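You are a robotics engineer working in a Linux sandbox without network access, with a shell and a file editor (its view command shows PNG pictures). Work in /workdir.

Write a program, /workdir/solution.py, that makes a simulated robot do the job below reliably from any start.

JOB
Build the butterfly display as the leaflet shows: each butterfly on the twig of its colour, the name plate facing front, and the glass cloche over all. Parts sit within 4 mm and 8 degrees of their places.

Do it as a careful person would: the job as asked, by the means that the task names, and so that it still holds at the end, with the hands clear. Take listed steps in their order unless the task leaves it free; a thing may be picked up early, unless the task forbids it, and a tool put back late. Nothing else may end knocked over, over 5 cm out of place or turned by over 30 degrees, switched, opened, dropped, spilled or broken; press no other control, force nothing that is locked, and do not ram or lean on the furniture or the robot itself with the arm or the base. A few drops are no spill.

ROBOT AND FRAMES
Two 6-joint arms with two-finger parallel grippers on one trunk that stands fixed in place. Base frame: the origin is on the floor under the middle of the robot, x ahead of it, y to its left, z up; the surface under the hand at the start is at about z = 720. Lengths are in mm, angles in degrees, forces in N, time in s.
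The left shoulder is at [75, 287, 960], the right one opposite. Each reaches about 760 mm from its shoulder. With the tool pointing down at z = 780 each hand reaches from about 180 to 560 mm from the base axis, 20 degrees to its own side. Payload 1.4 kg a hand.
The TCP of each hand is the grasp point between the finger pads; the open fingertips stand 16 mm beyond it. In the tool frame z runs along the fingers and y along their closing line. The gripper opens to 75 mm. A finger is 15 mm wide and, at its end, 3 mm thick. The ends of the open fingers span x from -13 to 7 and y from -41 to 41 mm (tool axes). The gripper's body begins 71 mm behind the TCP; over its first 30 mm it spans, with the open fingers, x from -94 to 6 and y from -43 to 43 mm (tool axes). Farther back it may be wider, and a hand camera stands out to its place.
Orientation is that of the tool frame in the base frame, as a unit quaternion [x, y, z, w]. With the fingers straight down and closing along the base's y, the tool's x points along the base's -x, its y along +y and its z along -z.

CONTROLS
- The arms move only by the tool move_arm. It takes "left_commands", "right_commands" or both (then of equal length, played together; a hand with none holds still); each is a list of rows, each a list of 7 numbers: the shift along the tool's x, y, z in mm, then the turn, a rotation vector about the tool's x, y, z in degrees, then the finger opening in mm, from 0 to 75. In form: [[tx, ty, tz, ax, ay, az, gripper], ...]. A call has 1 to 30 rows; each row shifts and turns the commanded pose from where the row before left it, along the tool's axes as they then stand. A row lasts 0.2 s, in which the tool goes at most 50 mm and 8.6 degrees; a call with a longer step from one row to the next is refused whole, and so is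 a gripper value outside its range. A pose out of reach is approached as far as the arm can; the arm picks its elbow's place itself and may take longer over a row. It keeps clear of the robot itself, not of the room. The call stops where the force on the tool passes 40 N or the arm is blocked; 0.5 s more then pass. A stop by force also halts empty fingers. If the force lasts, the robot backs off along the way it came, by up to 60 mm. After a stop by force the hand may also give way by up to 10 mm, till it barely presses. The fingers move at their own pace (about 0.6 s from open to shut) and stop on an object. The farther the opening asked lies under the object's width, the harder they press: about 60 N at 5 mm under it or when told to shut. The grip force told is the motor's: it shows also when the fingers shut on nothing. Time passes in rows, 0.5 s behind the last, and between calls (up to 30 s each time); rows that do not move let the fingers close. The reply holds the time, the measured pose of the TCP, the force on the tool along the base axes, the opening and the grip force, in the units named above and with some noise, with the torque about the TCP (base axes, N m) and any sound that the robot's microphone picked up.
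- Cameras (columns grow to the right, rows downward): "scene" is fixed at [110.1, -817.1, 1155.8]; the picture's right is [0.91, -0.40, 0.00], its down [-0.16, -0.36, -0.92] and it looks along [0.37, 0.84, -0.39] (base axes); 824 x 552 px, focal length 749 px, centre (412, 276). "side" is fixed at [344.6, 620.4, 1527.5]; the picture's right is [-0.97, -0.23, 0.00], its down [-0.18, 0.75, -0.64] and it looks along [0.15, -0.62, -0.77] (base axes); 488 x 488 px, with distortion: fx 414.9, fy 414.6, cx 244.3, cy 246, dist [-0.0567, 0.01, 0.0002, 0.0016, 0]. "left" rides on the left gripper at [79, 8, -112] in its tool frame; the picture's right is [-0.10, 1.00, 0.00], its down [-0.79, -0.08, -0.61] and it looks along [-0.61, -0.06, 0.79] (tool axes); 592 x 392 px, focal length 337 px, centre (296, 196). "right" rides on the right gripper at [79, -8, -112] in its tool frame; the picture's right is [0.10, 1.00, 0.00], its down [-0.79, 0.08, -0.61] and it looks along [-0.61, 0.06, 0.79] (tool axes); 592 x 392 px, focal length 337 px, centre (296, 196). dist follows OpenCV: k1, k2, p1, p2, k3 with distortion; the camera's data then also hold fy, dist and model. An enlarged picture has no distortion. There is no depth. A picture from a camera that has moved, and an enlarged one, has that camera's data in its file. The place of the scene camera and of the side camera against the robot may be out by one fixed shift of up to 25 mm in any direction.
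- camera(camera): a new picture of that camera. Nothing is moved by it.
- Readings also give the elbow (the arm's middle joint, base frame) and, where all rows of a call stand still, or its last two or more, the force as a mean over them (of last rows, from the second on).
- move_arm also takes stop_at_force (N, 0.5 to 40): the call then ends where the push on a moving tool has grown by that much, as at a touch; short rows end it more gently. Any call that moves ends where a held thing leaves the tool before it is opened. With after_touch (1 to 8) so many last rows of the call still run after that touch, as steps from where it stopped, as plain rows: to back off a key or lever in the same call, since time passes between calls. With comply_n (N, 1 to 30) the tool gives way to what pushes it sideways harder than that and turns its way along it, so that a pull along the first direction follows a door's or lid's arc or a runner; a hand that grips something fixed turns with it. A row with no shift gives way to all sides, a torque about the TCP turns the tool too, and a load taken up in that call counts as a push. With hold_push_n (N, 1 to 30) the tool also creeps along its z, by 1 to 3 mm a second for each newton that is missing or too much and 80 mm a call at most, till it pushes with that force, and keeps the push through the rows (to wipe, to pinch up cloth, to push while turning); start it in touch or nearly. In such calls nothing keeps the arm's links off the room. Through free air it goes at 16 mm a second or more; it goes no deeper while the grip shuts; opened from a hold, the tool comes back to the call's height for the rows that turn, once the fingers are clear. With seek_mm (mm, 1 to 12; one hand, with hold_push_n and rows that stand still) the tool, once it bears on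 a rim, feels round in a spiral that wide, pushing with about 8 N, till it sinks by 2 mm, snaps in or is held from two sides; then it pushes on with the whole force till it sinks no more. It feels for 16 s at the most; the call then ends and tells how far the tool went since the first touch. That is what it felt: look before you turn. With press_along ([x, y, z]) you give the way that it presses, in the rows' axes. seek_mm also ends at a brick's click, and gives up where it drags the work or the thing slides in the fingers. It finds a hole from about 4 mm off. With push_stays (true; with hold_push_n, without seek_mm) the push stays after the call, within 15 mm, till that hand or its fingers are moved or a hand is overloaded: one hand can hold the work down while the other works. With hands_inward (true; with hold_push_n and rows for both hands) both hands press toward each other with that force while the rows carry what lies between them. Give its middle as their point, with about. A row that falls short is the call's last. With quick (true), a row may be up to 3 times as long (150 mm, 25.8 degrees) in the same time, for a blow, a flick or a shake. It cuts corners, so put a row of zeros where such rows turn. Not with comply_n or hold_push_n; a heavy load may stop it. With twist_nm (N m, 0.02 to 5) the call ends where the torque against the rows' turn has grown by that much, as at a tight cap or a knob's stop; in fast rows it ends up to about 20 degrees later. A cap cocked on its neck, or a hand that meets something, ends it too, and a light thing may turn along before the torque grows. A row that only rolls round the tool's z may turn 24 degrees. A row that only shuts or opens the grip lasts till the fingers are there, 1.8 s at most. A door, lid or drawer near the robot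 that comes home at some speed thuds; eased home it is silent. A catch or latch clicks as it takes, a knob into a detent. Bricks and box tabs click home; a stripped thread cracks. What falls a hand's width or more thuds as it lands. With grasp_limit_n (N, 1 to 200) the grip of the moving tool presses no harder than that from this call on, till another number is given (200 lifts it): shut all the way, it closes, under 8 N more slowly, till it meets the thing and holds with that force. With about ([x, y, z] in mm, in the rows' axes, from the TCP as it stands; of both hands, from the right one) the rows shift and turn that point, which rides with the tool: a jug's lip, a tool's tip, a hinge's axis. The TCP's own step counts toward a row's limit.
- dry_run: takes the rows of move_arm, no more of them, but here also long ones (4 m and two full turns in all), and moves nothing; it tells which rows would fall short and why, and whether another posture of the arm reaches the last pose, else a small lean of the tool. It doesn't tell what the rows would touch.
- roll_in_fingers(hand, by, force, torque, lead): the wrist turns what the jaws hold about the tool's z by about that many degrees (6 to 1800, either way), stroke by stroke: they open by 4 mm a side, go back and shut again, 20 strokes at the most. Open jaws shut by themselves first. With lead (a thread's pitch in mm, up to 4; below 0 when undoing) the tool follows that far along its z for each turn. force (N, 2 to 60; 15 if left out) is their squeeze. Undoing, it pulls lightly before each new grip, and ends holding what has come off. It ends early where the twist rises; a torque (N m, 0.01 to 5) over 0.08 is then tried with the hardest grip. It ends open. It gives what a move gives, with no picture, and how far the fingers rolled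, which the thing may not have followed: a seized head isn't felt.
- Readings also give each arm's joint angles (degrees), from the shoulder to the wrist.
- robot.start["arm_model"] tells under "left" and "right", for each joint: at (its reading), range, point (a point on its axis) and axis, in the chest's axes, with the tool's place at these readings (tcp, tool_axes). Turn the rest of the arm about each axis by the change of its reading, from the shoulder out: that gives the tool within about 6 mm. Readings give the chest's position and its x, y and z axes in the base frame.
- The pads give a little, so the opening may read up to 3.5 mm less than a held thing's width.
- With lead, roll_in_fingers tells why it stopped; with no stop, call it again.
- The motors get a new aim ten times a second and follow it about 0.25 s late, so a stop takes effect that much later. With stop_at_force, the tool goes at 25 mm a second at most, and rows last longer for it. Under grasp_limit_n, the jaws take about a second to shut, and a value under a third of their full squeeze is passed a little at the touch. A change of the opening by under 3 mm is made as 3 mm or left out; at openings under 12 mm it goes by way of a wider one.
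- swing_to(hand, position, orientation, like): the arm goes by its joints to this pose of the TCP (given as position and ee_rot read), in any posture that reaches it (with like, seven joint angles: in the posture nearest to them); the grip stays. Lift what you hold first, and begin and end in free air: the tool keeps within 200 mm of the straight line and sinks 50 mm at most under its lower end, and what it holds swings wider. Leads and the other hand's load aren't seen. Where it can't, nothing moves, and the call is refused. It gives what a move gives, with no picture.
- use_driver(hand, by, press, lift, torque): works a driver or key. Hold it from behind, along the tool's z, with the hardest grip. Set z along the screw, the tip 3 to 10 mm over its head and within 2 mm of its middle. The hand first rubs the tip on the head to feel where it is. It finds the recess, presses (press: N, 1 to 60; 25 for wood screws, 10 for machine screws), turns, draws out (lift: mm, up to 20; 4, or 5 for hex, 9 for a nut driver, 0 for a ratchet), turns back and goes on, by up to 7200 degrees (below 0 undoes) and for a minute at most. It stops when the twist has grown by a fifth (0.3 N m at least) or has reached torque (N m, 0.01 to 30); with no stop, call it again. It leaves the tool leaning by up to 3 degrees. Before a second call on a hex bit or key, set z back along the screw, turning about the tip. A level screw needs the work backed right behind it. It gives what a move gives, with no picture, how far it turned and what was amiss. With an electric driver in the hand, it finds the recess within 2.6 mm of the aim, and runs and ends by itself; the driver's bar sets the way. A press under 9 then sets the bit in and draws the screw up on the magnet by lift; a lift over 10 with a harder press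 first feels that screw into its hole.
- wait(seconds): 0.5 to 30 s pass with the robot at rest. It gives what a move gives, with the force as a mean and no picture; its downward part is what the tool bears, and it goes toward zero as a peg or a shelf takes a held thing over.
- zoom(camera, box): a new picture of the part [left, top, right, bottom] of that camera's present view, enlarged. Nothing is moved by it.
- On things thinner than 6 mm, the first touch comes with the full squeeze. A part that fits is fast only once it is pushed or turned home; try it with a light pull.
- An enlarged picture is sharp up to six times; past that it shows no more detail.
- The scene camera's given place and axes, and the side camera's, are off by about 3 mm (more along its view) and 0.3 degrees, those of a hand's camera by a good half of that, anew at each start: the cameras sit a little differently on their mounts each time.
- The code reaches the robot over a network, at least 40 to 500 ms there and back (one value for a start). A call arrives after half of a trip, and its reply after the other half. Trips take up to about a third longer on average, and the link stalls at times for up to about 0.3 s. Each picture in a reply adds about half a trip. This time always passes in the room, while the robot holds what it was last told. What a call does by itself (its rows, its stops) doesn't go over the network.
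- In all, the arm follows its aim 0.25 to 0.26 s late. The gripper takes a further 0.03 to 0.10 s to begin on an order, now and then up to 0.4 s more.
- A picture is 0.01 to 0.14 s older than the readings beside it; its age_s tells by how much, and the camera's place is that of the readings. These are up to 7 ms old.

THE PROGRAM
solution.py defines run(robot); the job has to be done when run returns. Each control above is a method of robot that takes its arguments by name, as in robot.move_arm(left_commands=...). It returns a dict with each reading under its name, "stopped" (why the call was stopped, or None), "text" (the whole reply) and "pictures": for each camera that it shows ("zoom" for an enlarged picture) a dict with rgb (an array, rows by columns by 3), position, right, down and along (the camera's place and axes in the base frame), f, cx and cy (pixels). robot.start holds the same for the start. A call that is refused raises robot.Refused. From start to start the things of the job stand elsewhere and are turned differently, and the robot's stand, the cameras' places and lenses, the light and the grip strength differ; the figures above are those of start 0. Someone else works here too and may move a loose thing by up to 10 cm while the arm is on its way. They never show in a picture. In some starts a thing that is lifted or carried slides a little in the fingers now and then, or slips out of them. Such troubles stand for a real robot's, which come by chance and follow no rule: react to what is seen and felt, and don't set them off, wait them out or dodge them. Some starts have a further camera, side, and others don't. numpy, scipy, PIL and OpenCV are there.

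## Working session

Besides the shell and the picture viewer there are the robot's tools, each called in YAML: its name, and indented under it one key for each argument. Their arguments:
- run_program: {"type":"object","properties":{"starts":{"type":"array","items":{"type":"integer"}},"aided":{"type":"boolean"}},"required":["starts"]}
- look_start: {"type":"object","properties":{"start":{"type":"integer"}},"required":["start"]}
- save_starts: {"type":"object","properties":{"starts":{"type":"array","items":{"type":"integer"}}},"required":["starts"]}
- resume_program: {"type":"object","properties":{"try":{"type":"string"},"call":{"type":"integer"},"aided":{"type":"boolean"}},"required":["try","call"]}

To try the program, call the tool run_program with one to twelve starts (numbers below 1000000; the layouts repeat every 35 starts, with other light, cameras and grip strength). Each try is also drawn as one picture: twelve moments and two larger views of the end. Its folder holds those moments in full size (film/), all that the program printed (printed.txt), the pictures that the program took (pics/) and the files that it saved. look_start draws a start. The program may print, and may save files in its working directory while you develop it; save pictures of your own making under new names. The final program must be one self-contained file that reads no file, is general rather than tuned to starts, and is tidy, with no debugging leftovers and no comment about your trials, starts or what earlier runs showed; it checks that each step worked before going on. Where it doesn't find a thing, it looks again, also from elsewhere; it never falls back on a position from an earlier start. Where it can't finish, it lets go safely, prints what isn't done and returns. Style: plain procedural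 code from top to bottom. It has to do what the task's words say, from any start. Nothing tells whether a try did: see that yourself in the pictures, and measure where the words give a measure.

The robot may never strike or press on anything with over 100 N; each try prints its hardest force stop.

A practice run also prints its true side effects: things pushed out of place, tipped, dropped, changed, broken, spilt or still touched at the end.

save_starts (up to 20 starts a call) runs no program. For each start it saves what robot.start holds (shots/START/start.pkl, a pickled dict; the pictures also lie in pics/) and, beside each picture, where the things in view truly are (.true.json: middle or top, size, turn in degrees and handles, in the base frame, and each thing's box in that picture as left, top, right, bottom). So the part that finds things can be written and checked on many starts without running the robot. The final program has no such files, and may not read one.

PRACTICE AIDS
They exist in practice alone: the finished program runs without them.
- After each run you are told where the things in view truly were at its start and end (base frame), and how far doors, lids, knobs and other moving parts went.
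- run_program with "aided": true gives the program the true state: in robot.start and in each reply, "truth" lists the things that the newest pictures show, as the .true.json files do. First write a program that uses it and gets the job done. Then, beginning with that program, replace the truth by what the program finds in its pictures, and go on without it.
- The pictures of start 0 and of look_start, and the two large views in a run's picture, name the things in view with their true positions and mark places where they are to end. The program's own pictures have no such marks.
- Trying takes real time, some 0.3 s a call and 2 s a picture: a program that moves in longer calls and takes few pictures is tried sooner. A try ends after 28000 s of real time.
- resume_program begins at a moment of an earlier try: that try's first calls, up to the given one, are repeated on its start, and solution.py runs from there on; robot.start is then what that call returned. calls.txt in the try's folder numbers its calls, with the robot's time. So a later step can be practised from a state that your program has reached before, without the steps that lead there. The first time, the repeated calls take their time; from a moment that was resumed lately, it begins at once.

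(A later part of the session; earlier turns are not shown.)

```bash
cd /workdir && cat src/d_motion.py
```

```text
# ------------------------------------------------------------------ motion

REST = np.array([0.0, -8.0, 78.0, 70.0, 0.0, 0.0])
# about how many mm the hand goes for each degree of a joint
LEVERS = (8, 7, 6, 4, 3, 2)
OPEN, ARMS_APART, BLOCKED = 75.0, 30.0, 12.0


def reading_of(reply, hand):
    return frame(Rotation.from_quat(reply[hand + "_ee_rot"]).as_matrix(), reply[hand + "_position"])


def camera_of(shot):
    return frame(np.array([shot["right"], shot["down"], shot["along"]]).T, shot["position"])


def new_arm(start, hand):
    reading, shot = reading_of(start, hand), start["pictures"][hand]
    lens = inv(reading) @ camera_of(shot)
    return dict(hand=hand, command=reading, joints=joints_for(hand, reading), play=0.0,
                offsets=np.zeros(6), lead=np.zeros(2), mount=shift(0, 0, -MOSS_HEIGHT), lens=lens, camera=lens,
                f=shot["f"], centre=np.array([shot["cx"], shot["cy"]]), balance=np.ones(3),
                size=np.array(shot["rgb"].shape[1::-1]), opening=OPEN, width=start[hand + "_width"],
                holds=None, held=None, drift=np.zeros(3), gripped=0.0, load=0.0,
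                friction=np.zeros(6), aim=joints_for(hand, reading), watched=np.zeros(3))


def other_arm(cell, arm):
    return cell["arms"][OTHER[arm["hand"]]]


def holder_of(cell, name):
    return next((arm for arm in cell["arms"].values() if arm["holds"] == name), None)


def tool_of(arm):
    return true_tool(arm, arm["joints"])


def held_pose(arm):
    return tool_of(arm) @ arm["held"]


def command_for(arm, joints):
    """The pose to command so that the motors come to these angles against friction and load."""
    return links(arm["hand"], joints + arm["friction"] - give(arm, joints))[-1]


def set_aim(arm, joints):
    """Notes the angles that the motors are sent to, and to which side friction then holds them back."""
    friction = arm["friction"] + FRICTION_RATE * (joints - arm["aim"])
    arm.update(aim=joints, friction=np.clip(friction, -FRICTION_LAG, FRICTION_LAG))


def send(cell, arm, poses, speed=1.0, **options):
    """Commands a run of poses in the robot's frame; tells whether the call was stopped."""
    rows = []
    for pose in poses:
        step = inv(arm["command"]) @ pose
        count = int(max(norm(step[:3, 3]) / 48, norm(turn_of(step)) / 8.3) / speed) + 1
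        for index in range(count):
            row = inv(between(np.eye(4), step, index / count)) @ between(np.eye(4), step, (index + 1) / count)
            rows.append([*map(float, row[:3, 3]), *map(float, turn_of(row)), float(arm["opening"])])
        arm["command"] = pose
    fell_short = False
    for first in range(0, len(rows), 30):
        reply = cell["robot"].move_arm(**{arm["hand"] + "_commands": rows[first:first + 30]}, **options)
        for hand, each in cell["arms"].items():
            joints = joints_for(hand, reading_of(reply, hand))
            play = np.clip(each["play"] + each["joints"][0] - joints[0], -FIRST_JOINT_PLAY, FIRST_JOINT_PLAY)
            each.update(joints=joints, play=play, width=reply[hand + "_width"])
        fell_short = fell_short or "out of reach" in reply["text"]
        if reply["stopped"]:
            break
    lag = inv(command_for(arm, arm["joints"])) @ arm["command"]
    if reply["stopped"] or (fell_short and (norm(lag[:3, 3]) > 10 or norm(turn_of(lag)) > 2)):
        arm.update(command=command_for(arm, arm["joints"]), aim=arm["joints"])
    return bool(reply["stopped"])


def set_fingers(cell, arm, opening, **options):
    arm["opening"] = opening
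    send(cell, arm, [arm["command"]] * 2, **options)


def drive(cell, arm, joints, speed):
    """Sends the motors straight to these angles, or as near as they can go, and lets the arm come to rest."""
    if np.isnan(joints).any():
        raise Trouble("a pose is out of the %s arm's reach" % arm["hand"])
    set_aim(arm, np.clip(joints, JOINT_LOW, JOINT_HIGH))
    send(cell, arm, [command_for(arm, arm["aim"])] * 3, speed)


def lag_of(arm):
    """How far the tool stays behind its aim; a load hides that."""
    return norm((true_tool(arm, arm["aim"]) - tool_of(arm))[:3, 3]) * (not arm["load"])


def nudge(cell, arm, pose, share=1.0, speed=0.3):
    """Moves straight by a share of the way from where the tool is to a pose."""
    drive(cell, arm, arm["aim"] + share * (motor_joints(arm, pose) - arm["joints"]), speed)


def miss_of(arm, pose):
    """The way that the tool, or the foot of a part that it holds, has to go to a pose, and the angle."""
    tool, foot = tool_of(arm), arm["held"][:3, 3] if arm["holds"] else np.zeros(3)
    return apply(pose, foot) - apply(tool, foot), norm(turn_of(inv(tool) @ pose))


def approach(cell, arm, pose, share=1.0, speed=0.17):
    """Nudges the tool toward a pose; a turn too small for the wrist to make is left out."""
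    way, angle = miss_of(arm, pose)
    nudge(cell, arm, pose if angle > 0.8 else shift(way) @ tool_of(arm), share, speed)


def settle(cell, arm, pose, within=0.8, tries=5):
    """Nudges the tool until the readings put it at a pose; it goes back if something holds it up."""
    start = arm["aim"]
    for index in range(tries):
        way, angle = miss_of(arm, pose)
        if norm(way) < within and angle < within + 0.5:
            break
        approach(cell, arm, pose, 1.0 if index == 0 else 0.8)
        if lag_of(arm) > BLOCKED:
            drive(cell, arm, start, 0.3)
            raise Trouble("the %s hand met something" % arm["hand"])


def sheet(corner, across, up, spacing=14):
    """Points over a parallelogram."""
    u, v = (np.linspace(0, 1, int(norm(np.array(side)) / spacing) + 2) for side in (across, up))
    return (np.array(corner) + u[:, None, None] * np.array(across) + v[:, None] * np.array(up)).reshape(-1, 3)


BODY = np.concatenate([sheet((160, -485, 825), (0, 970, 0), (0, 0, 70)),
                       sheet((100, -485, 895), (0, 970, 0), (60, 0, 0))]
                      + [ring(radius, height, at, 16) for height in (930, 960, 990, 1020)
                         for radius, at in ((70, (0, 0)), (45, SHOULDER["left"]), (45, SHOULDER["right"]))])
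LEAFLET, LEAFLET_FOOT = sheet((0, -200, TABLE), (0, 800, 0), (120, 0, 280), 20), 172.0


def obstacles(cell, arm, without=(), other_at=None):
    """Points on all that this arm must not touch, highest first; each with a margin.

    The leaflet stands behind the tray and all parts. The other arm counts as standing
    at the joint angles other_at, if they are given.
    """
    things = {name: apply(pose, SHAPES[name]["cloud"]) for name, pose in cell["poses"].items()}
    foot = max([LEAFLET_FOOT] + [min(points[:, 0].max(), 250) for points in things.values()])
    groups = [(apply(arm["mount"], BODY), 12), (LEAFLET + (foot, 0, 0), 8 * (foot == LEAFLET_FOOT))]
    groups += [(points, 4 * (name == "cloche")) for name, points in things.items() if name not in without]
    if "cloche" not in things and not holder_of(cell, "cloche"):
        groups.append((sheet((-60, 180, 178), (230, 0, 0), (0, 340, 0)), 4))
    if other_at is not None:
        groups += [(apply(pose, piece["skin"][:, :3]), ARMS_APART)
                   for piece, pose in carried_pieces(other_arm(cell, arm), other_at)]
    cloud = np.concatenate([np.c_[points, np.full(len(points), margin)] for points, margin in groups])
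    return cloud[np.argsort(-cloud[:, 2])].T.copy()


def carried_pieces(arm, joints):
    pieces = arm_pieces(arm, joints, max(arm["width"], arm["opening"]))
    if arm["holds"]:
        pieces.append((SHAPES[arm["holds"]]["hull"], true_tool(arm, joints) @ arm["held"]))
    return pieces


def floor_under(points):
    on_tray = (np.abs(points[..., 0] + 16) < 152) & (np.abs(points[..., 1] - 3) < 439)
    return np.where(on_tray, TRAY - 0.5, TABLE)


def clearance(pieces, cloud, enough, floor=True):
    """The least gap between (piece, pose) pairs and a cloud or the floor, up to enough."""
    least = enough
    for piece, pose in pieces:
        corners = apply(pose, piece["corners"])
        low, high = corners.min(axis=0) - enough - ARMS_APART, corners.max(axis=0) + enough + ARMS_APART
        if floor:
            least = min(least, (corners[:, 2] - floor_under(corners)).min())
        near = cloud[:, np.searchsorted(-cloud[2], -high[2]):np.searchsorted(-cloud[2], -low[2])]
        near = near[:, (near[0] > low[0]) & (near[0] < high[0]) & (near[1] > low[1]) & (near[1] < high[1])]
        if near.size:
            local = (near[:3].T - pose[:3, 3]) @ pose[:3, :3]
            least = min(least, -(depth_in(piece, local) + near[3]).max())
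    return least


def leg(start, end, spacing):
    """Joint angles from start to end, so that no part of the hand moves farther between two."""
    return np.linspace(start, end, int(np.abs(end - start) @ LEVERS / spacing) + 2)


def raised(arm, joints, height):
    """Joint angles that have the tool straight above where these have it, or else as high by the shoulder."""
    straight = motor_joints(arm, shift(0, 0, height) @ true_tool(arm, joints))
    return straight if joint_room(straight) > -2 else joints + height * np.array([0, -0.13, 0, 0.04, 0, 0])


def route(arm, goal, cloud):
    """Corners of a clear way in joint angles, or None.

    Ways grow from both ends, first upward and then at random, until two of them can be joined.
    """
    ends = [arm["joints"], goal]
    gaps = [clearance(carried_pieces(arm, joints), cloud, 14) - 1 for joints in ends]

    def is_clear(begin, end):
        for joints in RANDOM.permutation(leg(begin, end, 14)):
            ramps = [gap + 0.02 * (np.abs(joints - near) @ LEVERS) for gap, near in zip(gaps, ends)]
            if clearance(carried_pieces(arm, joints), cloud, 14) < min(13, *ramps):
                return False
        return True

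    if is_clear(*ends):
        return ends
    ways = [[[joints]] for joints in ends]
    for index, side in itertools.product(range(1, 120), (1, 0)):
        way = ways[side][RANDOM.integers(len(ways[side])) if index > 5 else 0]
        detour = way[-1] + RANDOM.uniform() * ((REST - way[-1]) / 2 + 18 * RANDOM.normal(size=6))
        corner = np.clip(detour if index > 5 else raised(arm, way[-1], 42 * index), JOINT_LOW + 1, JOINT_HIGH - 1)
        if is_clear(way[-1], corner):
            ways[side].append(way + [corner])
            for other in ways[1 - side][:6] + ways[1 - side][6:][-3:]:
                if is_clear(corner, other[-1]):
                    return (way + [corner] + other[::-1])[::1 - 2 * side]
    return None


def stand_back(cell, arm):
    """Takes an empty hand to its resting place, if there is a way."""
    if not arm["holds"] and np.abs(arm["joints"] - REST).max() > 5:
        corners = route(arm, REST, obstacles(cell, arm, other_at=other_arm(cell, arm)["joints"]))
        if corners is not None:
            follow(cell, arm, corners)


def try_travel(cell, arm, goal):
    """Takes the arm to these joint angles, if there is a way; the other arm makes room."""
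    if joint_room(goal) < -2:
        return False
    other = other_arm(cell, arm)
    cloud = obstacles(cell, arm, other_at=other["joints"])
    crowded = clearance(carried_pieces(arm, goal), cloud[:, cloud[3] == ARMS_APART], 30, False) < 30
    corners = None if crowded and not other["holds"] else route(arm, goal, cloud)
    if corners is None and not other["holds"]:
        stand_back(cell, other)
        corners = route(arm, goal, obstacles(cell, arm, other_at=other["joints"]))
    if corners is not None:
        follow(cell, arm, corners)
    return corners is not None


def travel(cell, arm, goal):
    if not try_travel(cell, arm, goal):
        raise Trouble("there is no clear way for the %s arm" % arm["hand"])


def follow(cell, arm, corners):
    """Goes through the corners of a way; a lag that is left at its end is taken out of the command."""
    poses, speed = [], 0.5 if arm["load"] else 0.95
    for begin, end in zip(corners, corners[1:]):
        fine = links(arm["hand"], np.linspace(begin, end, 40))[-1]
        steps = inv(fine[:-1]) @ fine[1:]
        rows = np.cumsum(np.r_[0, np.maximum(norm(steps[:, :3, 3]) / 48, norm(turn_of(steps)) / 8.3)]) / speed
        count = int(rows[-1] * 1.03) + 1
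        marks = np.r_[0.4, np.arange(1, count + 1) - 0.4, count, count] / count
        shares = np.interp(np.sort(marks) * rows[-1], rows, np.linspace(0, 1, 40))
        set_aim(arm, end)
        poses += list(command_for(arm, begin + shares[:, None] * (end - begin)))
    if send(cell, arm, poses[:-1]):
        raise Trouble("the %s arm was stopped on its way" % arm["hand"])
    if lag_of(arm) > 1.5 * BLOCKED:
        drive(cell, arm, leg(arm["joints"], corners[-2], 60)[1], 0.3)
        raise Trouble("the %s arm met something" % arm["hand"])
    if lag_of(arm) > 0.5 * BLOCKED:
        arm["aim"] = (arm["aim"] + arm["joints"]) / 2
        arm["command"] = command_for(arm, arm["aim"])
```

```bash
cd /workdir && cat src/e_looking.py
```

```text
# ----------------------------------------------------------------- looking

def photograph(cell, arm, point, radius):
    """A picture by this hand's camera, enlarged to a ball round a point."""
    local = apply(inv(tool_of(arm) @ arm["camera"]), point)
    half = np.clip(radius * arm["f"] / max(local[2], 1) / arm["size"][1], 1 / 12, 0.5) * arm["size"]
    middle = np.clip(arm["centre"] + arm["f"] * local[:2] / max(local[2], 1), half, arm["size"] - half)
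    reply = cell["robot"].zoom(camera=arm["hand"], box=[*map(float, middle - half), *map(float, middle + half)])
    shot = reply["pictures"]["zoom"]
    joints = joints_for(arm["hand"], camera_of(shot) @ inv(arm["lens"]))
    fingers = [(piece, inv(arm["camera"]) @ place) for piece, place in hand_pieces(arm["width"])[:8]]
    other = other_arm(cell, arm)
    picture = picture_from(shot, true_tool(arm, joints) @ arm["camera"], point, arm["balance"], fingers,
                           arm_pieces(other, other["joints"], other["width"]))
    return dict(picture, joints=joints, play=arm["play"])


def standing_pieces(cell, without=()):
    """The pieces of all things at rest that can hide something."""
    return [piece for name, pose in cell["poses"].items() if name not in without
            for piece in placed_pieces(name, pose)]


def viewpoints(arm, point, distances, pitches):
    """Reachable joint angles that show a point beyond the fingertips, with the camera's places."""
    yaw, pitch, distance = (grid.ravel() for grid in
                            np.meshgrid(np.arange(-120, 121, 12.0), pitches, distances))
    tools = pointing(yaw, pitch)
    cameras = tools @ arm["camera"]
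    eyes = point - distance[:, None] * (cameras[:, :3, :3] @ unit(np.array([0, -0.3, 1])))
    tools[:, :3, 3] = eyes - cameras[:, :3, 3]
    joints = rough_joints(arm, tools)
    reachable = joint_room(joints) > 4
    return joints[reachable], eyes[reachable]


def go_to_best(cell, arm, joints, costs, gap=25):
    """Travels to the cheapest of these postures that is clear; tells whether there was one.

    The hand rather keeps well away from the glass, which may have been moved.
    """
    other = other_arm(cell, arm)
    if "cloche" in cell["poses"]:
        tools = inv(cell["poses"]["cloche"]) @ true_tool(arm, joints)
        corners = HAND_CORNERS @ np.swapaxes(tools[:, :3, :3], 1, 2) + tools[:, None, :3, 3]
        inside_by = np.minimum(190 - norm(corners[..., :2]), 225 - corners[..., 2]).max(axis=1)
        costs = costs + np.interp(inside_by, (0, 10, 100), (0, 10, 30))
    cloud = obstacles(cell, arm, other_at=other["joints"] if other["holds"] else REST)
    clear = (goal for goal in joints[np.argsort(costs)] if clearance(carried_pieces(arm, goal), cloud, gap) >= gap)
    return any(try_travel(cell, arm, goal) for goal in itertools.islice(clear, 8))


def look_at(cell, arm, point, radius, count, distances, side=np.zeros(3)):
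    """Pictures of a ball round a point, from directions that differ well and lie toward a side."""
    pictures, other = [], other_arm(cell, arm)
    if norm(tool_of(other)[:2, 3] - point[:2]) < 300:
        stand_back(cell, other)
    joints, eyes = viewpoints(arm, point, distances, (-8, 4, 14, 24, 34))
    blind = hidden(point, eyes, [(piece, pose) for piece, pose in standing_pieces(cell)
                                 if depth_in(piece, apply(inv(pose), [point]))[0] < -3])
    for _ in range(count):
        costs = (np.abs(joints - arm["joints"]).max(axis=1) / 8 + norm(eyes - point) / 12 + 25 * blind
                 - 70 * np.minimum(unit(eyes - point) @ side, 0.6))
        for picture in pictures:
            apart = np.degrees(np.arccos(np.clip(unit(eyes - point) @ unit(picture["pose"][:3, 3] - point), -1, 1)))
            costs += np.maximum(40 - apart, 0) ** 2 / 20
        if not go_to_best(cell, arm, joints, costs):
            raise Trouble("the %s hand finds no place to look from" % arm["hand"])
        pictures.append(photograph(cell, arm, point, radius))
    return pictures


def blobs(picture, colour, least):
    """Rays to the patches of a colour, largest first, with their areas in square radians."""
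    mask = (colour_map(picture, colour, 1) > 127).astype(np.uint8)
    _, _, stats, middles = cv2.connectedComponentsWithStats(mask)
    areas = stats[1:, cv2.CC_STAT_AREA] / picture["f"] ** 2
    order = [index for index in np.argsort(-areas) if areas[index] > least]
    return rays(picture, middles[1:][order]), areas[order]


def sight_base(picture, guess, doubt):
    """The base's pose in one picture, with the weights of its six values; None if unsure."""
    for _ in range(3):
        pose = search([picture], "base", [guess], doubt, [])[0]
        turns = fit_edges([picture], "base", pose, (20, 10), reaches=(5, 4, 3, 2))["pose"] @ spin(2, np.arange(0, 360, 1.5))
        pose = turns[colour_scores([picture], [SPOTS["base"]], turns, 2).argmax()]
        fit = fit_edges([picture], "base", pose, (20, 10), reaches=(4, 3, 2.5, 1.5, 1, 0.7), slack=(0.4, 0.04))
        if fit["support"] > 0.72:
            return fit["pose"], np.linalg.cholesky(inv(inv(fit["information"])[:6, :6])).T
    return None


def find_base(cell):
    """Looks over the table for the moss and makes the base's frame the table frame."""
    for point, hand in itertools.product(((490, -50, 0), (430, 100, 0), (520, -200, 0)), HANDS[::-1]):
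        arm, point = cell["arms"][hand], np.array(point, float)
        joints, eyes = viewpoints(arm, point, (360, 390), (4, 16))
        travel(cell, arm, joints[np.abs(joints - REST).max(axis=1).argmin()])
        picture = photograph(cell, arm, point, 190)
        eye = picture["pose"][:3, 3]
        for ray in blobs(picture, "moss", 0.01)[0][:3]:
            middle = eye - ray * eye[2] / ray[2]
            sighting = sight_base(photograph(cell, arm, middle, 100), shift(middle), (12, 2))
            if sighting:
                base = shift(sighting[0][:2, 3].tolist() + [0]) @ spin(2, heading(sighting[0][:, 0]))
                for each in cell["arms"].values():
                    each["mount"] = inv(base) @ each["mount"]
                cell["poses"].update(base=np.eye(4), tray=np.eye(4))
                return
        travel(cell, arm, REST)
    raise Trouble("the base was not found")


def fit_arm(arm, start, sightings, pictures):
    """Fits an arm's mounting, joint offsets, camera and lead to sightings of the base and of its fingertips."""
    shoulder, middle, tips = shift(SHOULDER[arm["hand"]]), SHAPES["base"]["middle"], SHAPES["fingertips"]["middle"]
    joints, play, seen, weights = map(np.array, zip(*sightings))
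    views = [dict(picture, pose=arm["lens"], fingers=[], other_arm=[]) for picture in pictures]
    fingers = fit_edges(views, "fingertips", np.eye(4), (4, 0.01), reaches=FAR + (0.6, 0.6), slack=(0.05, 0.01))
    tips_seen = apply(inv(arm["lens"]) @ fingers["pose"], tips)
    tip_weights = (fingers["support"] > 0.4) / np.array([0.3, 0.3, 0.7])
    doubts = np.r_[np.repeat([25, 2, 1.5, 2.5, 1.5, 0.2], 3), 4, 4]

    def tuned(values):
        return dict(mount=start @ shoulder @ twist(values[:6]) @ inv(shoulder), offsets=values[6:12],
                    camera=arm["lens"] @ twist(values[12:18]), lead=values[18:] + values[9:11] * (4.2, -1.5))

    def residuals(values):
        trial = dict(arm, play=play, **tuned(values))
        bases = true_tool(trial, joints) @ trial["camera"] @ seen
        errors = np.c_[bases[:, :3, :3] @ middle + bases[:, :3, 3] - middle, turn_of(bases)]
        return np.r_[(weights @ errors[..., None]).ravel(), values / doubts,
                     (apply(inv(trial["camera"]), tips) - tips_seen) * tip_weights]

    arm.update(tuned(least_squares(residuals, np.zeros(20), 7, 2.5)))


def calibrate(cell, arm):
    """Learns an arm's errors and its camera's colour cast from pictures of the base in ten postures.

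    Tells whether the base stayed in sight.
    """
    start, sightings, pictures, greens, misses = arm["mount"], [], [], [], 0
    while len(sightings) < 10:
        if misses > 3 or len(pictures) > 20:
            return False
        early = len(sightings) < 2
        joints, eyes = viewpoints(arm, np.zeros(3), (330, 400) if early else (250, 320, 400), (-8, 4, 16, 28, 38))
        tips = true_tool(arm, joints)[:, 2, 3]
        costs = np.abs(joints - arm["joints"]).max(axis=1) / 8 + 1000 * (tips < (150 if early else 100))
        if pictures:
            costs -= np.min([norm((joints - each["joints"]) * (2, 1, 1, 1, 1, 0.5)) for each in pictures], axis=0)
        any(go_to_best(cell, arm, joints, costs, gap) for gap in ((50, 35, 25) if early else (25,)))
        picture = photograph(cell, arm, np.zeros(3), 130 if early else 95)
        sighting = sight_base(picture, np.eye(4), (15, 2) if len(sightings) < 3 else (5, 1))
        pictures.append(picture)
        misses = 0 if sighting else misses + 1
        if sighting:
            sightings.append((picture["joints"], picture["play"], inv(picture["pose"]) @ sighting[0], sighting[1]))
            fit_arm(arm, start, sightings, pictures)
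            moss = project(picture, apply(sighting[0], ring(55, 0)))
            greens.append(np.exp(np.median(sample(picture["log"], moss[None])[0], axis=0)) - DIMMEST)
    arm["balance"] = arm["balance"] * MOSS_RGB / np.median(greens, axis=0)
    stand_back(cell, arm)
    return True
```

```bash
cd /workdir && cat src/f_finding.py
```

```text
# ----------------------------------------------------------------- finding

BUTTERFLIES = [colour + " butterfly" for colour in (*LOWER_SLEEVES, *UPPER_SLEEVES)]
KEY_COLOURS = {"lower branch": ("green", "blue", "orange"), "upper branch": ("purple", "teal", "pink"),
               "toadstool": ("red",), "snail": ("shell",), "fir cone": ("scales",), "name plate": ("gold",),
               **{name: (name.split()[0], "brown") for name in BUTTERFLIES}}
LEFT_PLACES = [(60, 180), (-130, 190), (-140, 380), (-40, 480)]
RIGHT_PLACES = [(-110, -30), (0, -170), (-50, -330)]
ALL_PLACES = [(x, y) for x in (-150, 50) for y in range(-400, 501, 180)]
LIKELY, SURE = 0.38, 0.55
STANDING, SLIDING, TIGHT = (3, 3, 1, 0.1, 0.1, 0.1), (6, 6, 0.1, 0.01, 0.01, 3), (0.3, 0.04)
FRONT, PIVOT, SHELL, KNOB = np.array([-1.0, 0.0, 0.0]), 9 * UP, 19 * UP, 201 * UP
HOLDERS = {"name plate": shift([(-140, 0, -31)]),
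           **dict.fromkeys(BUTTERFLIES, shift([(*at, -31.4) for at in RACK_HOLES]))}
ATTITUDES = frame(Rotation.random(900, 0).as_matrix())
UPRIGHTS = spin(2, np.arange(0, 360, 10.0))
SWEEP = shift(sheet((-120, -120, 0), (240, 0, 0), (0, 240, 0), 6))
STABLE_TILTS = {"fir cone": (0, 90), "snail": (0, 90, 57), "toadstool": (0, 76, 156)}


def attitudes_of(name):
    """Sets of attitudes in which a part may lie."""
    if name in STABLE_TILTS:
        return [turns @ spin(1, tilt) for tilt in STABLE_TILTS[name]
                for turns in np.split(UPRIGHTS, 3 if tilt == 90 else 1)]
    return [UPRIGHTS, ATTITUDES]


def tumbled(pose):
    """The snail standing and lying in all directions, with its shell where it is."""
    attitudes = np.r_[UPRIGHTS[:1], UPRIGHTS[::3] @ spin(1, 82)]
    return shift(apply(pose, SHELL)) @ attitudes @ shift(-SHELL)


def plausibility(name, pose):
    """Below 1 for a pose in which a part would not rest by itself."""
    unsteady = min(abs(tilt_of(pose) - tilt) for tilt in STABLE_TILTS.get(name, [tilt_of(pose)]))
    return np.interp(unsteady, (15, 35), (1, 0.75))


def best_first(name, found):
    """Sorts (pose, rating) guesses by how well they are rated and how well the part would rest so."""
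    return sorted(found, key=lambda guess: -guess[1] * plausibility(name, guess[0]))


def middle_of(name, pose):
    return apply(pose, SHAPES[name]["middle"])


def focus_of(name, pose, margin):
    """The middle and the radius of the ball that a close picture of a part has to show."""
    if name == "cloche":
        return apply(pose, KNOB), 27 + margin
    return middle_of(name, pose), SHAPES[name]["radius"] + margin


def in_sight(picture, points, blockers=()):
    seen = inside(picture, project(picture, points))
    seen[seen] = ~unseen(picture, points[seen], blockers)
    return seen


def height_over_floor(name, poses):
    corners = SHAPES[name]["hull"]["corners"] @ np.swapaxes(poses[..., :3, :3], -1, -2) + poses[..., None, :3, 3]
    return (corners[..., 2] - floor_under(corners)).min(axis=-1)


def is_free(point, known):
    """Whether a point lies clear of the known things."""
    return all(norm(apply(pose, SHAPES[name]["cloud"]) - point).min() > 6
               for name, pose in known.items() if name != "tray")


def glimpses(pictures, colour, size, known):
    """Points at which patches of a colour, about size mm across, line up in the pictures."""
    heights, lines = np.arange(-42, 150, 2.0), []
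    pieces = {name: placed_pieces(name, pose) for name, pose in known.items()}
    alike = [(pose @ piece["middle"])[:3] for piece, pose in sum(pieces.values(), []) if piece["colour"] == colour]
    parts = sum((pieces[name] for name in pieces if name in SEATS), [])
    for picture in pictures:
        eye = picture["pose"][:3, 3]
        for ray, area in zip(*blobs(picture, colour, (0.3 * size / 700) ** 2)):
            line = eye + np.outer((heights - eye[2]) / min(ray[2], -0.3), ray)
            explained = any(norm(np.cross(point - eye, ray)) < 7 for point in alike)
            if ray[2] < -0.3 and 0.35 < np.sqrt(area) * norm(line[0] - eye) / size < 3 and not explained:
                lines.append(np.c_[line, np.full(len(line), 0.6 if hidden(eye, line[:1], parts)[0] else 1)])
    if not lines:
        return []
    points, weights = np.split(np.concatenate(lines[:300]), [3], axis=1)
    agreed, count = np.zeros(len(points)), np.full(len(points), 1.0)
    for picture in pictures:
        pixels, seen = project(picture, points)[None], in_sight(picture, points)
        blur = int(0.25 * size * picture["f"] / picture["pose"][2, 3])
        near, wide = (likeness(picture, colour, pixels, each)[0] for each in (blur, 6 * blur + 3))
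        agreed, count = agreed + seen * (near - wide), count + seen
    scores = (weights[:, 0] * agreed / count * (np.abs(points[:, 0] + 10) < 280) * (np.abs(points[:, 1]) < 650)
              * ((points[:, 2] < 45) | (norm(points[:, :2]) < 110)))
    chosen = []
    for index in np.argsort(-scores)[:1500]:
        point = points[index]
        if scores[index] > 0.07 and len(chosen) < 7 and all(norm(point - each) > size for each in chosen):
            if is_free(point, known):
                chosen.append(point)
    return chosen


def wing_colour(pictures, name, pose, spot_sets):
    """The colour that most of a butterfly's wing spots show, if any shows clearly."""
    wings = [spots[(colours == name.split()[0]) & (spots[:, 6] > 0)] for spots, colours in spot_sets]
    votes = {colour: colour_scores(pictures, [(spots, np.full(len(spots), colour)) for spots in wings],
                                   pose[None], 0.5)[0] for colour in (*LOWER_SLEEVES, *UPPER_SLEEVES)}
    return max(votes, key=votes.get) if max(votes.values()) > 0.3 else None


def rating_of(name, fit, blockers):
    """From 0 to 1, how well the pictures bear out a fitted part's outline and each of its colours."""
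    pictures, pose = fit["pictures"], fit["pose"]
    spot_sets = [spots_in_sight(picture, name, pose, blockers) for picture in pictures]
    shares = [(max(agreed[0], 0) + 3) / (seen[0] + 5)
              for colour, (agreed, seen) in colour_tallies(pictures, spot_sets, pose[None], 0.5).items()
              if colour not in FAINT] or [0.6]
    rating = np.sqrt(np.exp(np.mean(np.log(shares))) * fit["support"])
    if name in BUTTERFLIES and pose[2, 3] < 10:
        rating *= {name.split()[0]: 1, None: 0.75}.get(wing_colour(pictures, name, pose, spot_sets), 0.4)
    return rating


def match(cell, pictures, name, pose, doubt, slack=(0.9, 0.15)):
    """Fits a part near a pose to the pictures; gives its pose and a rating from 0 to 1."""
    blockers = standing_pieces(cell, [name])
    starts = [pose, search(pictures, name, [pose], doubt, blockers)[0]]
    if name == "snail" and len(pictures) > 1:
        starts += [*pose @ UPRIGHTS[6::6], *starts[1] @ UPRIGHTS[3::6]]
    fits = [fit_edges(pictures, name, start, doubt, blockers, slack=slack) for start in starts]
    return max(((fit["pose"], rating_of(name, fit, blockers)) for fit in fits), key=lambda guess: guess[1])


def note_move(cell, name, change):
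    """Notes that a thing has moved, and with it all that is seated on it."""
    cell["poses"][name] = change @ cell["poses"][name]
    for part in cell["done"]:
        if SEATS[part][0] == name and part in cell["poses"]:
            note_move(cell, part, change)


def host_fit(pictures, host, pose, blockers, reaches=NEAR):
    """Fits the cameras to a host that stands at a pose; a branch may have turned and tipped in its socket."""
    return fit_edges(pictures, host, pose, (0.1, 2 if host in STANDS else 0.3), blockers, reaches,
                     (reaches[0] / 2, 0.15))


def host_starts(picture, host, pose, blockers):
    """The poses from which a host is sought, each with its reaches and a handicap; the likeliest first."""
    yield pose, NEAR, 0
    by_colour = search([picture], host, [pose], (6, 0.1), blockers)[0]
    handicap = 0.03 + 0.006 * norm(middle_of(host, by_colour) - middle_of(host, pose))
    yield by_colour, NEAR, handicap
    if host in STANDS:
        turns = np.r_[np.outer((0, -4, 4, -8, 8), UP), ring(4, 0, sides=6)]
        for start, extra in ((pose, 0), (by_colour, handicap)):
            pivot = apply(start, PIVOT)
            upright = moved(start, np.r_[0, 0, 0, turn_of(swing(start[:3, 2], UP))], pivot)
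            for turned in moved(upright, np.c_[0 * turns, turns], pivot):
                yield turned, NEAR, 0.04 + extra
    yield pose, FAR, 0.2


def registered(cell, pictures, host, blockers=()):
    """The pictures with their cameras placed by a host that they show; None if they do not show it.

    A picture in which the host should be seen, but is not, is marked as adrift.
    """
    known, blockers = cell["poses"][host], standing_pieces(cell, [host]) + list(blockers)
    enough, fits = 0.35 if host == "base" else 0.5, []
    for picture in pictures:
        best = dict(support=enough, pose=known, pictures=[picture])
        for start, reaches, handicap in host_starts(picture, host, known, blockers):
            fit = host_fit([picture], host, start, blockers, reaches)
            best = max(best, dict(fit, support=fit["support"] - handicap), key=lambda each: each["support"])
            if best["support"] > 0.72 or not fit["sought"][0]:
                break
        fits.append(best)
    if all(each["support"] == enough for each in fits):
        return None
    joint = []
    for pose in (each["pose"] for each in fits if each["support"] > enough):
        views = [dict(each["pictures"][0], pose=shift(middle_of(host, pose) - middle_of(host, each["pose"]))
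                      @ each["pictures"][0]["pose"]) for each in fits]
        joint.append(host_fit(views, host, pose, blockers))
    fit = max(joint, key=lambda each: each["support"])
    if host in STANDS:
        note_move(cell, host, shift(apply(known, PIVOT) - apply(fit["pose"], PIVOT)) @ fit["pose"] @ inv(known))
    return [dict(view, pose=cell["poses"][host] @ inv(fit["pose"]) @ view["pose"], adrift=adrift)
            for view, adrift in zip(fit["pictures"], fit["found"] < 0.8 * enough * (fit["sought"] - 10))]


def follow_leads(cell, pictures, name, leads):
    """The poses that (point, seed poses) leads come to, with their ratings, best first."""
    found = []
    for point, seeds in leads:
        views = [picture for picture in pictures if in_sight(picture, point[None])[0]]
        views = sorted(views, key=lambda view: norm(view["pose"][:3, 3] - point))[:4]
        if name in STABLE_TILTS and views and norm(point[:2]) > 110:
            way = unit(sum(unit(view["pose"][:3, 3] - point) for view in views))
            seeds = np.r_[seeds, shift(np.outer(-height_over_floor(name, seeds), way / way[2])) @ seeds]
        heights = height_over_floor(name, seeds)
        seeds = seeds[(heights > -8) & ((heights < 20) | (norm(point[:2]) < 110))]
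        if len(seeds) and views:
            doubt = (2, 8) if len(seeds) > 1 else (1, 2)
            found.append((*search(views, name, seeds, doubt, rounds=5, count=160), views))
    found = sorted(found, key=lambda guess: -guess[1])[:5]
    return best_first(name, [match(cell, views, name, pose, (2, 6)) for pose, _, views in found])


def guesses(cell, pictures, name):
    """Poses that a part may have anywhere in these pictures, with their ratings, best first."""
    if name == "cloche":
        return [cloche_guess(cell, pictures)]
    found = follow_leads(cell, pictures, name, [(middle_of(name, pose), pose[None]) for pose in HOLDERS.get(name, ())])
    known = {other: pose for other, pose in cell["poses"].items() if other not in (name, "cloche")}
    for colour in KEY_COLOURS[name]:
        if found and found[0][1] * plausibility(name, found[0][0]) > 0.68:
            break
        corners = np.concatenate([piece["corners"] for piece in SHAPES[name]["pieces"] if piece["colour"] == colour])
        key, size = (corners.min(axis=0) + corners.max(axis=0)) / 2, min(np.ptp(corners, axis=0).max(), 25)
        leads = [(point, shift(point) @ turns @ shift(-key))
                 for point in glimpses(pictures, colour, size, known) for turns in attitudes_of(name)]
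        found = best_first(name, found + [guess for guess in follow_leads(cell, pictures, name, leads)
                                          if is_free(middle_of(name, guess[0]), known)])
    return found


def cloche_guess(cell, pictures):
    """The pose of the cloche upright on the tray, found by its rim, and its rating."""
    places = shift(sheet((-150, 100, TRAY), (330, 0, 0), (0, 430, 0), 4))
    scores = colour_scores(pictures, [SPOTS["cloche"]] * len(pictures), places, 3)
    pose, _ = search(pictures, "cloche", places[np.argsort(-scores)[:25]], (2, 2, 0.5, 0, 0, 0))
    return match(cell, pictures, "cloche", pose, STANDING)


def nearer_arm(cell, point):
    return min(cell["arms"].values(), key=lambda arm: norm(apply(arm["mount"], SHOULDER[arm["hand"]]) - point))


def survey(cell, places, count, side=np.zeros(3), arm=None):
    """Wide pictures of these places on the table, by this arm or else by the nearer one."""
    pictures = []
    for place in places:
        point = np.r_[place, -20.0]
        pictures += look_at(cell, arm or nearer_arm(cell, point), point, 150, count, (340, 400), side)
    return pictures


def mind_cloche(cell, point):
    """Looks where the cloche stands now, if a hand at this point could meet it."""
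    known = cell["poses"].get("cloche", shift(50, 350, TRAY))[:3, 3]
    if norm((point - known)[:2]) < 330:
        pictures = look_at(cell, nearer_arm(cell, known), known, 190, 2, (380, 420, 460))
        pose, rating = cloche_guess(cell, pictures)
        if rating > SURE - 0.1:
            cell["poses"]["cloche"] = pose


def follow_base(cell, pictures):
    """Notes where the base stands, if the pictures show that it has been moved; tells whether they show it."""
    known = cell["poses"]["base"]
    places = {name: inv(known) @ cell["poses"][name] for name in cell["done"]}

    def fit_from(start):
        blockers = [piece for name, place in places.items() for piece in placed_pieces(name, start @ place)]
        return fit_edges(pictures, "base", start, SLIDING, blockers, FAR)

    def best_of(poses):
        scores = sum(colour_scores(pictures, [SPOTS[name]] * len(pictures), poses @ place, 2)
                     for name, place in dict(places, base=np.eye(4)).items())
        return poses[scores.argmax()]

    fit = fit_from(known)
    if fit["support"] < 0.6:
        fit = fit_from(best_of(SWEEP @ known))
        fit = fit_from(best_of(fit["pose"] @ spin(2, np.arange(-60, 60, 1.5))))
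    change = inv(known) @ fit["pose"]
    if fit["support"] > 0.6 and (norm(change[:2, 3]) > 2.5 or abs(turn_of(change)[2]) > 1.5):
        note_move(cell, "base", fit["pose"] @ inv(known))
    return fit["support"] > 0.6


def seek_base(cell):
    """Looks for the base with a free hand, round where it was last seen."""
    arm = next(arm for arm in cell["arms"].values() if not arm["holds"])
    follow_base(cell, look_at(cell, arm, cell["poses"]["base"][:3, 3], 190, 3, (380, 420, 460)))


def survey_tray(cell, arm, places, side=np.zeros(3)):
    """Pictures of places on the tray; where the base stood off its place, the arm's frame is set by the tray."""
    pictures = survey(cell, places, 2, side, arm)
    swept = search(pictures, "tray", SWEEP @ spin(2, heading(arm["mount"][:, 0])), (4, 4, 0, 0, 0, 2))[0]
    fits = [fit_edges(pictures, "tray", start, SLIDING, reaches=FAR)
            for start in (np.eye(4), inv(cell["poses"]["base"]), swept)]
    best = max(fits, key=lambda fit: fit["support"])
    if best["support"] < fits[0]["support"] + 0.15 or norm(best["pose"][:2, 3]) < 8:
        return pictures
    arm["mount"] = inv(best["pose"]) @ arm["mount"]
    cell["poses"]["base"] = inv(best["pose"])
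    return survey(cell, places, 2, side, arm)


def take_stock(cell):
    """Looks over the tray and notes where each part lies, or seems to."""
    pictures = survey_tray(cell, cell["arms"]["left"], LEFT_PLACES)
    pose, rating = cloche_guess(cell, pictures)
    if rating > SURE - 0.1:
        cell["poses"]["cloche"] = pose
    pictures += survey_tray(cell, cell["arms"]["right"], RIGHT_PLACES, FRONT)
    for name in sorted(KEY_COLOURS, key=lambda name: name in RINGS):
        for pose, rating in guesses(cell, pictures, name)[:1]:
            if rating > LIKELY:
                cell["poses"][name] = pose


def inspect(cell, name, pose):
    """Looks closely at a place where a part should be; tells whether it is there."""
    (point, radius), host = focus_of(name, pose, 25), SEATS[name][0]
    near = host in cell["poses"] and norm(seat_of(cell, name)[:3, 3] - pose[:3, 3]) < 15
    arm, side = nearer_arm(cell, point), pose[:3, :3] @ FRONT * (name in HOLDERS and not near)
    if name == "cloche" and not near:
        pictures = look_at(cell, arm, pose[:3, 3], 105, 3, (300, 350, 400, 450))
    else:
        pictures = look_at(cell, arm, point, radius, 2 + (name in RINGS), (200, 250, 320, 380),
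                           -side if side[2] < -0.4 else side)
    if near:
        pictures = registered(cell, pictures, host, placed_pieces(name, pose)) or pictures
    pose, rating = match(cell, pictures, name, pose, STANDING if name == "cloche" else (2, 5))
    if rating * plausibility(name, pose) < (SURE if near else 0.72):
        pose, rating = best_first(name, [(pose, rating)] + guesses(cell, pictures, name))[0]
    if name == "snail" and not near:
        pose, rating = best_first(name, [match(cell, pictures, name, each, (2, 6))
                                         for each in (pose, *tumbled(pose))])[0]
    if name in RINGS and tilt_of(pose) < 22 and not near:
        pose = moved(pose, np.r_[0, 0, 0, turn_of(swing(pose[:3, 2], UP))], middle_of(name, pose))
    sure = rating > SURE - 0.1 * (name == "cloche")
    if sure:
        cell["poses"][name] = pose
    return sure


def locate(cell, name):
    """Makes sure where a part lies: where it was last seen, else round there, else anywhere."""
    if name in cell["poses"]:
        last = cell["poses"][name] if name == "cloche" else cell["poses"].pop(name)
        cell["hints"][name] = middle_of(name, last)[:2]
        if inspect(cell, name, last):
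            return
    hint = cell["hints"].get(name, (-40, -250 if name in HOLDERS else 300))
    for place in [hint] + sorted(ALL_PLACES, key=lambda place: norm(np.subtract(place, hint))):
        for pose, rating in guesses(cell, survey(cell, [place], 3), name)[:2]:
            if rating > LIKELY and inspect(cell, name, pose):
                return
    raise Trouble("it was not found")
```

```bash
cd /workdir && cat src/g_planning.py src/z_main.py
```

```text
# ---------------------------------------------------------------- planning

def grips_for(*holds):
    """Ways to hold a part, from (point, width, fingertips' reach past it, cost, headings, pitches)."""
    rows = np.array([(*point, width, bite, cost + abs(pitch) / 15, yaw, pitch)
                     for point, width, bite, cost, headings, pitches in holds
                     for yaw in headings for pitch in pitches], float)
    width, bite, cost, yaw, pitch = rows[:, 3:].T
    return dict(tools=shift(rows[:, :3]) @ pointing(yaw, pitch) @ shift(np.outer(bite - 16, UP)),
                widths=width, costs=cost)


def sleeve_holds(sleeves):
    return [((*polar(radius, angle), top - 5), 12.2, 3, 6 * (radius > 0), range(0, 360, 15), range(-135, 136, 15))
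            for radius, angle, top in sleeves.values()]


AROUND, LEANS, FINE_LEANS = range(0, 360, 10), range(-130, 131, 10), range(-130, 131, 5)
GRIPS = {
    "fir cone": grips_for(((0, 0, 23), 20.6, 5, 0, AROUND, LEANS),
                          ((0, 0, 17), 20, 4, 3, AROUND, [*range(-150, -89, 5), *range(90, 151, 5)])),
    "toadstool": grips_for(((0, 0, 33), 25, 5, 0, AROUND, LEANS),
                           ((0, 0, 17), 12.5, 3, 0, AROUND, [*range(-170, -89, 10), *range(90, 181, 10)])),
    "snail": grips_for(((0, 0, 20), 22, 6, 0, AROUND, LEANS), ((0, 0, 20), 22, 4, 3, AROUND, LEANS)),
    "name plate": grips_for(((0, 0, 22), 5, 5, 0, (90, -90), FINE_LEANS),
                            ((0, 0, 20), 56, -1, 8, (0, 180), FINE_LEANS),
                            ((0, 0, 20), 56, -4, 9, (0, 180), FINE_LEANS)),
    "lower branch": grips_for(((0, 0, 52), 27, 8, 0, AROUND, LEANS), *sleeve_holds(LOWER_SLEEVES)),
    "upper branch": grips_for(((0, 0, 47), 19, 5, 2, AROUND, LEANS), *sleeve_holds(UPPER_SLEEVES)),
    "cloche": grips_for(((0, 0, 202), 26, 7, 0, AROUND, range(-90, 91, 5))),
    **dict.fromkeys(BUTTERFLIES, grips_for(*[
        ((0, 0, height), 12, bite, cost + extra, headings, FINE_LEANS)
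        for height, bite, cost in ((17, 2, 0), (18.5, 2, 1), (18, 0, 2))
        for headings, extra in (((90, -90), 0), ((79, 101, -79, -101), 1.5), ((0, 12, -12, 180, 168, -168), 6))])),
}
# what each part sits on, where on that, and how deep it goes in
SEATS = {
    **{name: ("base", shift(*at, -8.7), 8.7) for name, at in RINGS.items()},
    "name plate": ("base", shift(SLOT_X, 0, -9), 9),
    "lower branch": ("base", shift(TRUNK_X, 0, -13.3), 13.3),
    "upper branch": ("lower branch", shift(0, 0, 50.2), 13.8),
    **{colour + " butterfly": (host, shift(*polar(radius, angle), top - 12), 12)
       for host, sleeves in (("lower branch", LOWER_SLEEVES), ("upper branch", UPPER_SLEEVES))
       for colour, (radius, angle, top) in sleeves.items()},
    "cloche": ("base", shift(0, 0, -8.3), 7),
}
ROUND = (*RINGS, "cloche")
LYING_TILT = {"lower branch": 35, "upper branch": 0, "fir cone": 90, "snail": 90, "toadstool": 76}
# the holders on the tray that take each part, and the steps in degrees in which it fits them
SOCKETS = {"name plate": (HOLDERS["name plate"], 180),
           **dict.fromkeys(STANDS, (shift([(*at, -32) for at in STANDS.values()]), 90)),
           **{name: (HOLDERS[name], 20) for name in BUTTERFLIES}}
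BACK_OFF, LIFT, CLOCHE_LIFT, SPARE_OPENING = 45.0, 35.0, 200.0, 14.0
TIGHTEST, NEVER = -2.5, -999.0


def seat_of(cell, name):
    host, place, _ = SEATS[name]
    return cell["poses"][host] @ place


def true_seat(cell, name):
    """A part's seat with each branch in the middle of its play."""
    host, place, _ = SEATS[name]
    return (true_seat(cell, host) if host in STANDS else cell["poses"][host]) @ place


def reach_merits(cell, name, pose, tools):
    """For each hand and grip, 0 or less: how far the joints stay from their limits at this pose."""
    tools = pose @ tools
    above = np.flatnonzero((tools[:, 2, :3] @ HAND_CORNERS.T).min(axis=1) + tools[:, 2, 3] > TABLE)
    lift = shift(0, 0, CLOCHE_LIFT if name == "cloche" else LIFT)
    stages = np.array([tools[above], tools[above] @ shift(0, 0, -BACK_OFF), lift @ tools[above]])
    merits = np.full((2, len(tools)), NEVER)
    for side, hand in enumerate(HANDS):
        room = joint_room(rough_joints(cell["arms"][hand], stages)).min(axis=0)
        merits[side, above] = np.where(room > 1, np.minimum(room, 12) - 12, NEVER)
    return merits


def fits_hand(name, tool, width):
    """Whether the shut hand touches a part only with its pads."""
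    own = apply(inv(tool), SHAPES[name]["cloud"])
    return all(depth_in(piece, own - place[:3, 3]).max() < -0.1 for piece, place in hand_pieces(width + 2))


def gap_at(arm, tool, width, cloud):
    """The least gap round the shut hand at a pose, and round the open hand on its way there."""
    gap = 6.0
    for back, spare in ((0, 0), (0, SPARE_OPENING), (BACK_OFF / 3, SPARE_OPENING), (BACK_OFF, SPARE_OPENING)):
        if gap > TIGHTEST:
            joints = motor_joints(arm, tool @ shift(0, 0, -back))
            if joint_room(joints) < 0:
                return NEVER
            pieces = arm_pieces(arm, joints, width + spare)
            gap = min(gap, clearance(pieces if spare else pieces[:8], cloud, 6))
    return gap


def rocked(pose, yaws, tilts, yaw_cost):
    """A butterfly's pose turned on its pin and tipped toward the robot, each with its cost."""
    return [(shift(pose[:3, 3]) @ shift(0, 0, 10) @ spin(1, -tilt) @ shift(0, 0, -10) @ frame(pose[:3, :3])
             @ spin(2, yaw), yaw_cost * abs(yaw) + 1.5 * tilt) for yaw in yaws for tilt in tilts]


def starts_for(name, pose):
    """The poses that the grip may be aimed at, each with its cost."""
    return rocked(pose, (0,), (0, 4), 0) if name in BUTTERFLIES and tilt_of(pose) < 15 else [(pose, 0)]


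def ends_for(name, seat):
    """The poses in which a part may go into its seat, each with its cost."""
    if name in BUTTERFLIES:
        return rocked(seat, (0, -3, 3), (0, 2), 1.2)
    return [(pose, 0) for pose in (seat @ UPRIGHTS if name in ROUND else [seat])]


def free_spots(cloud, radius):
    """Up to eight points of the tray, well apart, with more than this radius free round them."""
    spots, found = sheet((-150, -420, 0), (270, 0, 0), (0, 840, 0), 15), []
    free = cKDTree(cloud[:2, (cloud[2] < 100) & (cloud[2] > TRAY + 1)].T).query(spots[:, :2])[0]
    while len(found) < 8 and free.max() > radius:
        found.append(spots[free.argmax()])
        free[norm(spots - found[-1]) < 90] = 0
    return found


def stopovers(cell, name, pose, cloud):
    """Where a part can be set down to be gripped anew: free holders and free places on the tray."""
    others = np.array([middle_of(other, place)[:2] for other, place in cell["poses"].items() if other != name])
    holders, step = SOCKETS.get(name, ((), 360))
    found = [place @ spin(2, yaw) for place in holders if norm(others - place[:2, 3]).min() > 40
             for yaw in range(0, 360, step)]
    attitudes = [frame(pose[:3, :3])] if name not in HOLDERS or tilt_of(pose) > 45 else []
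    attitudes += [spin(1, LYING_TILT[name])] if name in LYING_TILT else []
    for spot in free_spots(cloud, SHAPES[name]["radius"] + 3):
        for attitude, yaw in itertools.product(attitudes, range(0, 360, 20)):
            placed = shift(spot) @ spin(2, yaw) @ attitude @ shift(-SHAPES[name]["middle"])
            found.append(shift(0, 0, -height_over_floor(name, placed)) @ placed)
    return [(pose, 0) for pose in found]


def best_chain(merits, stages):
    """The best (from pose, to pose, grip) moves through stages of poses, with their merit."""
    totals, choices = np.zeros(len(stages[0])), []
    for here, there in zip(stages, stages[1:]):
        held = totals[:, None] + merits[here]
        placed = held.max(axis=0) + merits[there]
        grips, totals = placed.argmax(axis=1), placed.max(axis=1)
        choices.append((here, there, held[:, grips].argmax(axis=0), grips))
    index, chain = totals.argmax(), []
    for here, there, origins, grips in choices[::-1]:
        chain.insert(0, (here[origins[index]], there[index], grips[index]))
        index = origins[index]
    return totals.max(), chain


def plan(cell, name, regrip=False):
    """The next move of a part: into its seat, or to a stopover if no one grip will do; None if there is none."""
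    cloud, holder = obstacles(cell, cell["arms"]["left"], [name]), holder_of(cell, name)
    tools, widths, costs = (GRIPS[name][key] for key in ("tools", "widths", "costs"))
    if holder:
        tools, widths, costs = np.r_[[inv(holder["held"])], tools], np.r_[holder["width"], widths], np.r_[0, costs]
    now = held_pose(holder) if holder else cell["poses"][name]
    poses, merits, checked = [], np.zeros((0, 2 * len(tools)), np.float32), set()

    def add(options):
        nonlocal merits
        poses.extend(pose for pose, _ in options)
        rows = [(reach_merits(cell, name, pose, tools) - cost - costs / 2).ravel() for pose, cost in options]
        merits = np.vstack([merits, *rows], dtype=np.float32)
        return np.arange(len(poses) - len(options), len(poses))

    def check(row, column):
        side, grip = divmod(column, len(tools))
        checked.add((row, column))
        if not (holder and grip == 0) and not fits_hand(name, tools[grip], widths[grip]):
            merits[:, [grip, grip + len(tools)]] = NEVER
            return False
        gap = gap_at(cell["arms"][HANDS[side]], poses[row] @ tools[grip], widths[grip], cloud)
        merits[row, column] += 1 - 0.4 * (6 - gap) ** 2 + 8 * min(gap, 0) if gap > TIGHTEST else NEVER
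        return gap > TIGHTEST

    def solve(stages):
        for effort in range(2500):
            merit, chain = best_chain(merits, stages)
            fresh = [(row, grip) for *rows, grip in chain for row in rows if (row, grip) not in checked]
            if merit < NEVER / 2 or not fresh:
                return merit - 20 * len(chain), chain
            if all(check(row, grip) for row, grip in fresh):
                for row, grip in fresh:
                    merits[row, grip] += effort / 100
        return NEVER, []

    starts, ends = add(starts_for(name, now)), add(ends_for(name, seat_of(cell, name)))
    if holder:
        column = HANDS.index(holder["hand"]) * len(tools)
        merits[:, len(tools) - column] = merits[starts] = NEVER
        merits[0, column] = 0
        checked.add((0, column))
    merit, chain = (NEVER, []) if regrip else solve([starts, ends])
    if merit < -55 and not (merit > NEVER / 2 and (holder or name in HOLDERS)):
        stops = add(stopovers(cell, name, now, cloud))
        if holder:
            merits[stops, len(tools) - column] = NEVER
        for count in (1, 2):
            if len(stops) and merit < -55 - 45 * (count - 1):
                merit, chain = max((merit, chain), solve([starts] + [stops] * count + [ends]))
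        if holder and len(stops) and merit < NEVER / 2:
            merit, chain = solve([starts, stops])
    if merit < NEVER / 2:
        return None
    start, end, column = chain[0]
    side, grip = divmod(column, len(tools))
    return dict(hand=HANDS[side], tool=tools[grip], width=widths[grip], start=poses[start], end=poses[end],
                final=end in ends, merit=merit)


# --------------------------------------------------------------------- job

STEPS = (("fir cone", "snail", "toadstool", "name plate"),
         ("lower branch",),
         ("blue butterfly", "white butterfly", "green butterfly", "orange butterfly"),
         ("upper branch",),
         ("pink butterfly", "yellow butterfly", "purple butterfly", "teal butterfly", "red butterfly"),
         ("cloche",))
TRIES = 12


def prepare(cell):
    """Finds the base, learns each arm's errors from it and looks where the parts are."""
    for arm in cell["arms"].values():
        follow(cell, arm, [arm["joints"], REST])
    for _ in range(3):
        find_base(cell)
        if all(calibrate(cell, cell["arms"][hand]) for hand in HANDS[::-1]):
            return take_stock(cell)
    raise Trouble("the hand cameras do not see the base well")


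def review(cell):
    """Looks over the display from both sides; small parts that are not seen seated are no longer done."""
    pictures, middle = [], apply(cell["poses"]["base"], (0, 0, 55))
    for arm in cell["arms"].values():
        pictures += look_at(cell, arm, middle, 110, 2, (280, 340, 400))
    follow_base(cell, pictures)
    cell["done"] = [name for name in cell["done"] if name in STANDS or seen_seated(cell, pictures, name)]


def complete(cell, names):
    """Works on these parts until all are seated; a stubborn one waits while the others go in."""
    tries = cell["tries"]
    while any(name not in cell["done"] for name in names):
        name = min((name for name in names if name not in cell["done"]), key=lambda name: tries[name] // 4)
        if tries[name] >= TRIES:
            raise Trouble("the %s would not go into its place" % name)
        tries[name] += 1
        try:
            if install(cell, name):
                cell["done"].append(name)
                if name in STANDS:
                    seat = seat_of(cell, name)
                    cell["poses"][name] = seat @ spin(2, turn_of(inv(seat) @ cell["poses"][name])[2])
        except Trouble as trouble:
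            print("%s: %s" % (name, trouble))
            if holder_of(cell, name):
                raise


def run(robot):
    cell = dict(robot=robot, poses={}, hints={}, done=[], tries=dict.fromkeys(SEATS, 0),
                arms={hand: new_arm(robot.start, hand) for hand in HANDS})
    due = []
    try:
        prepare(cell)
        for step in STEPS:
            due += step
            complete(cell, due)
            if len(step) > 1:
                review(cell)
                complete(cell, due)
    except (Trouble, robot.Refused) as trouble:
        print("Stopped: %s." % trouble)
    for arm in cell["arms"].values():
        try:
            if arm["holds"]:
                set_down(cell, arm)
            stand_back(cell, arm)
        except (Trouble, robot.Refused) as trouble:
            print("The %s hand is not clear: %s." % (arm["hand"], trouble))
    missing = [name for step in STEPS for name in step if name not in cell["done"]]
    print("Not done: %s." % ", ".join(missing) if missing else "The display is complete.")
```

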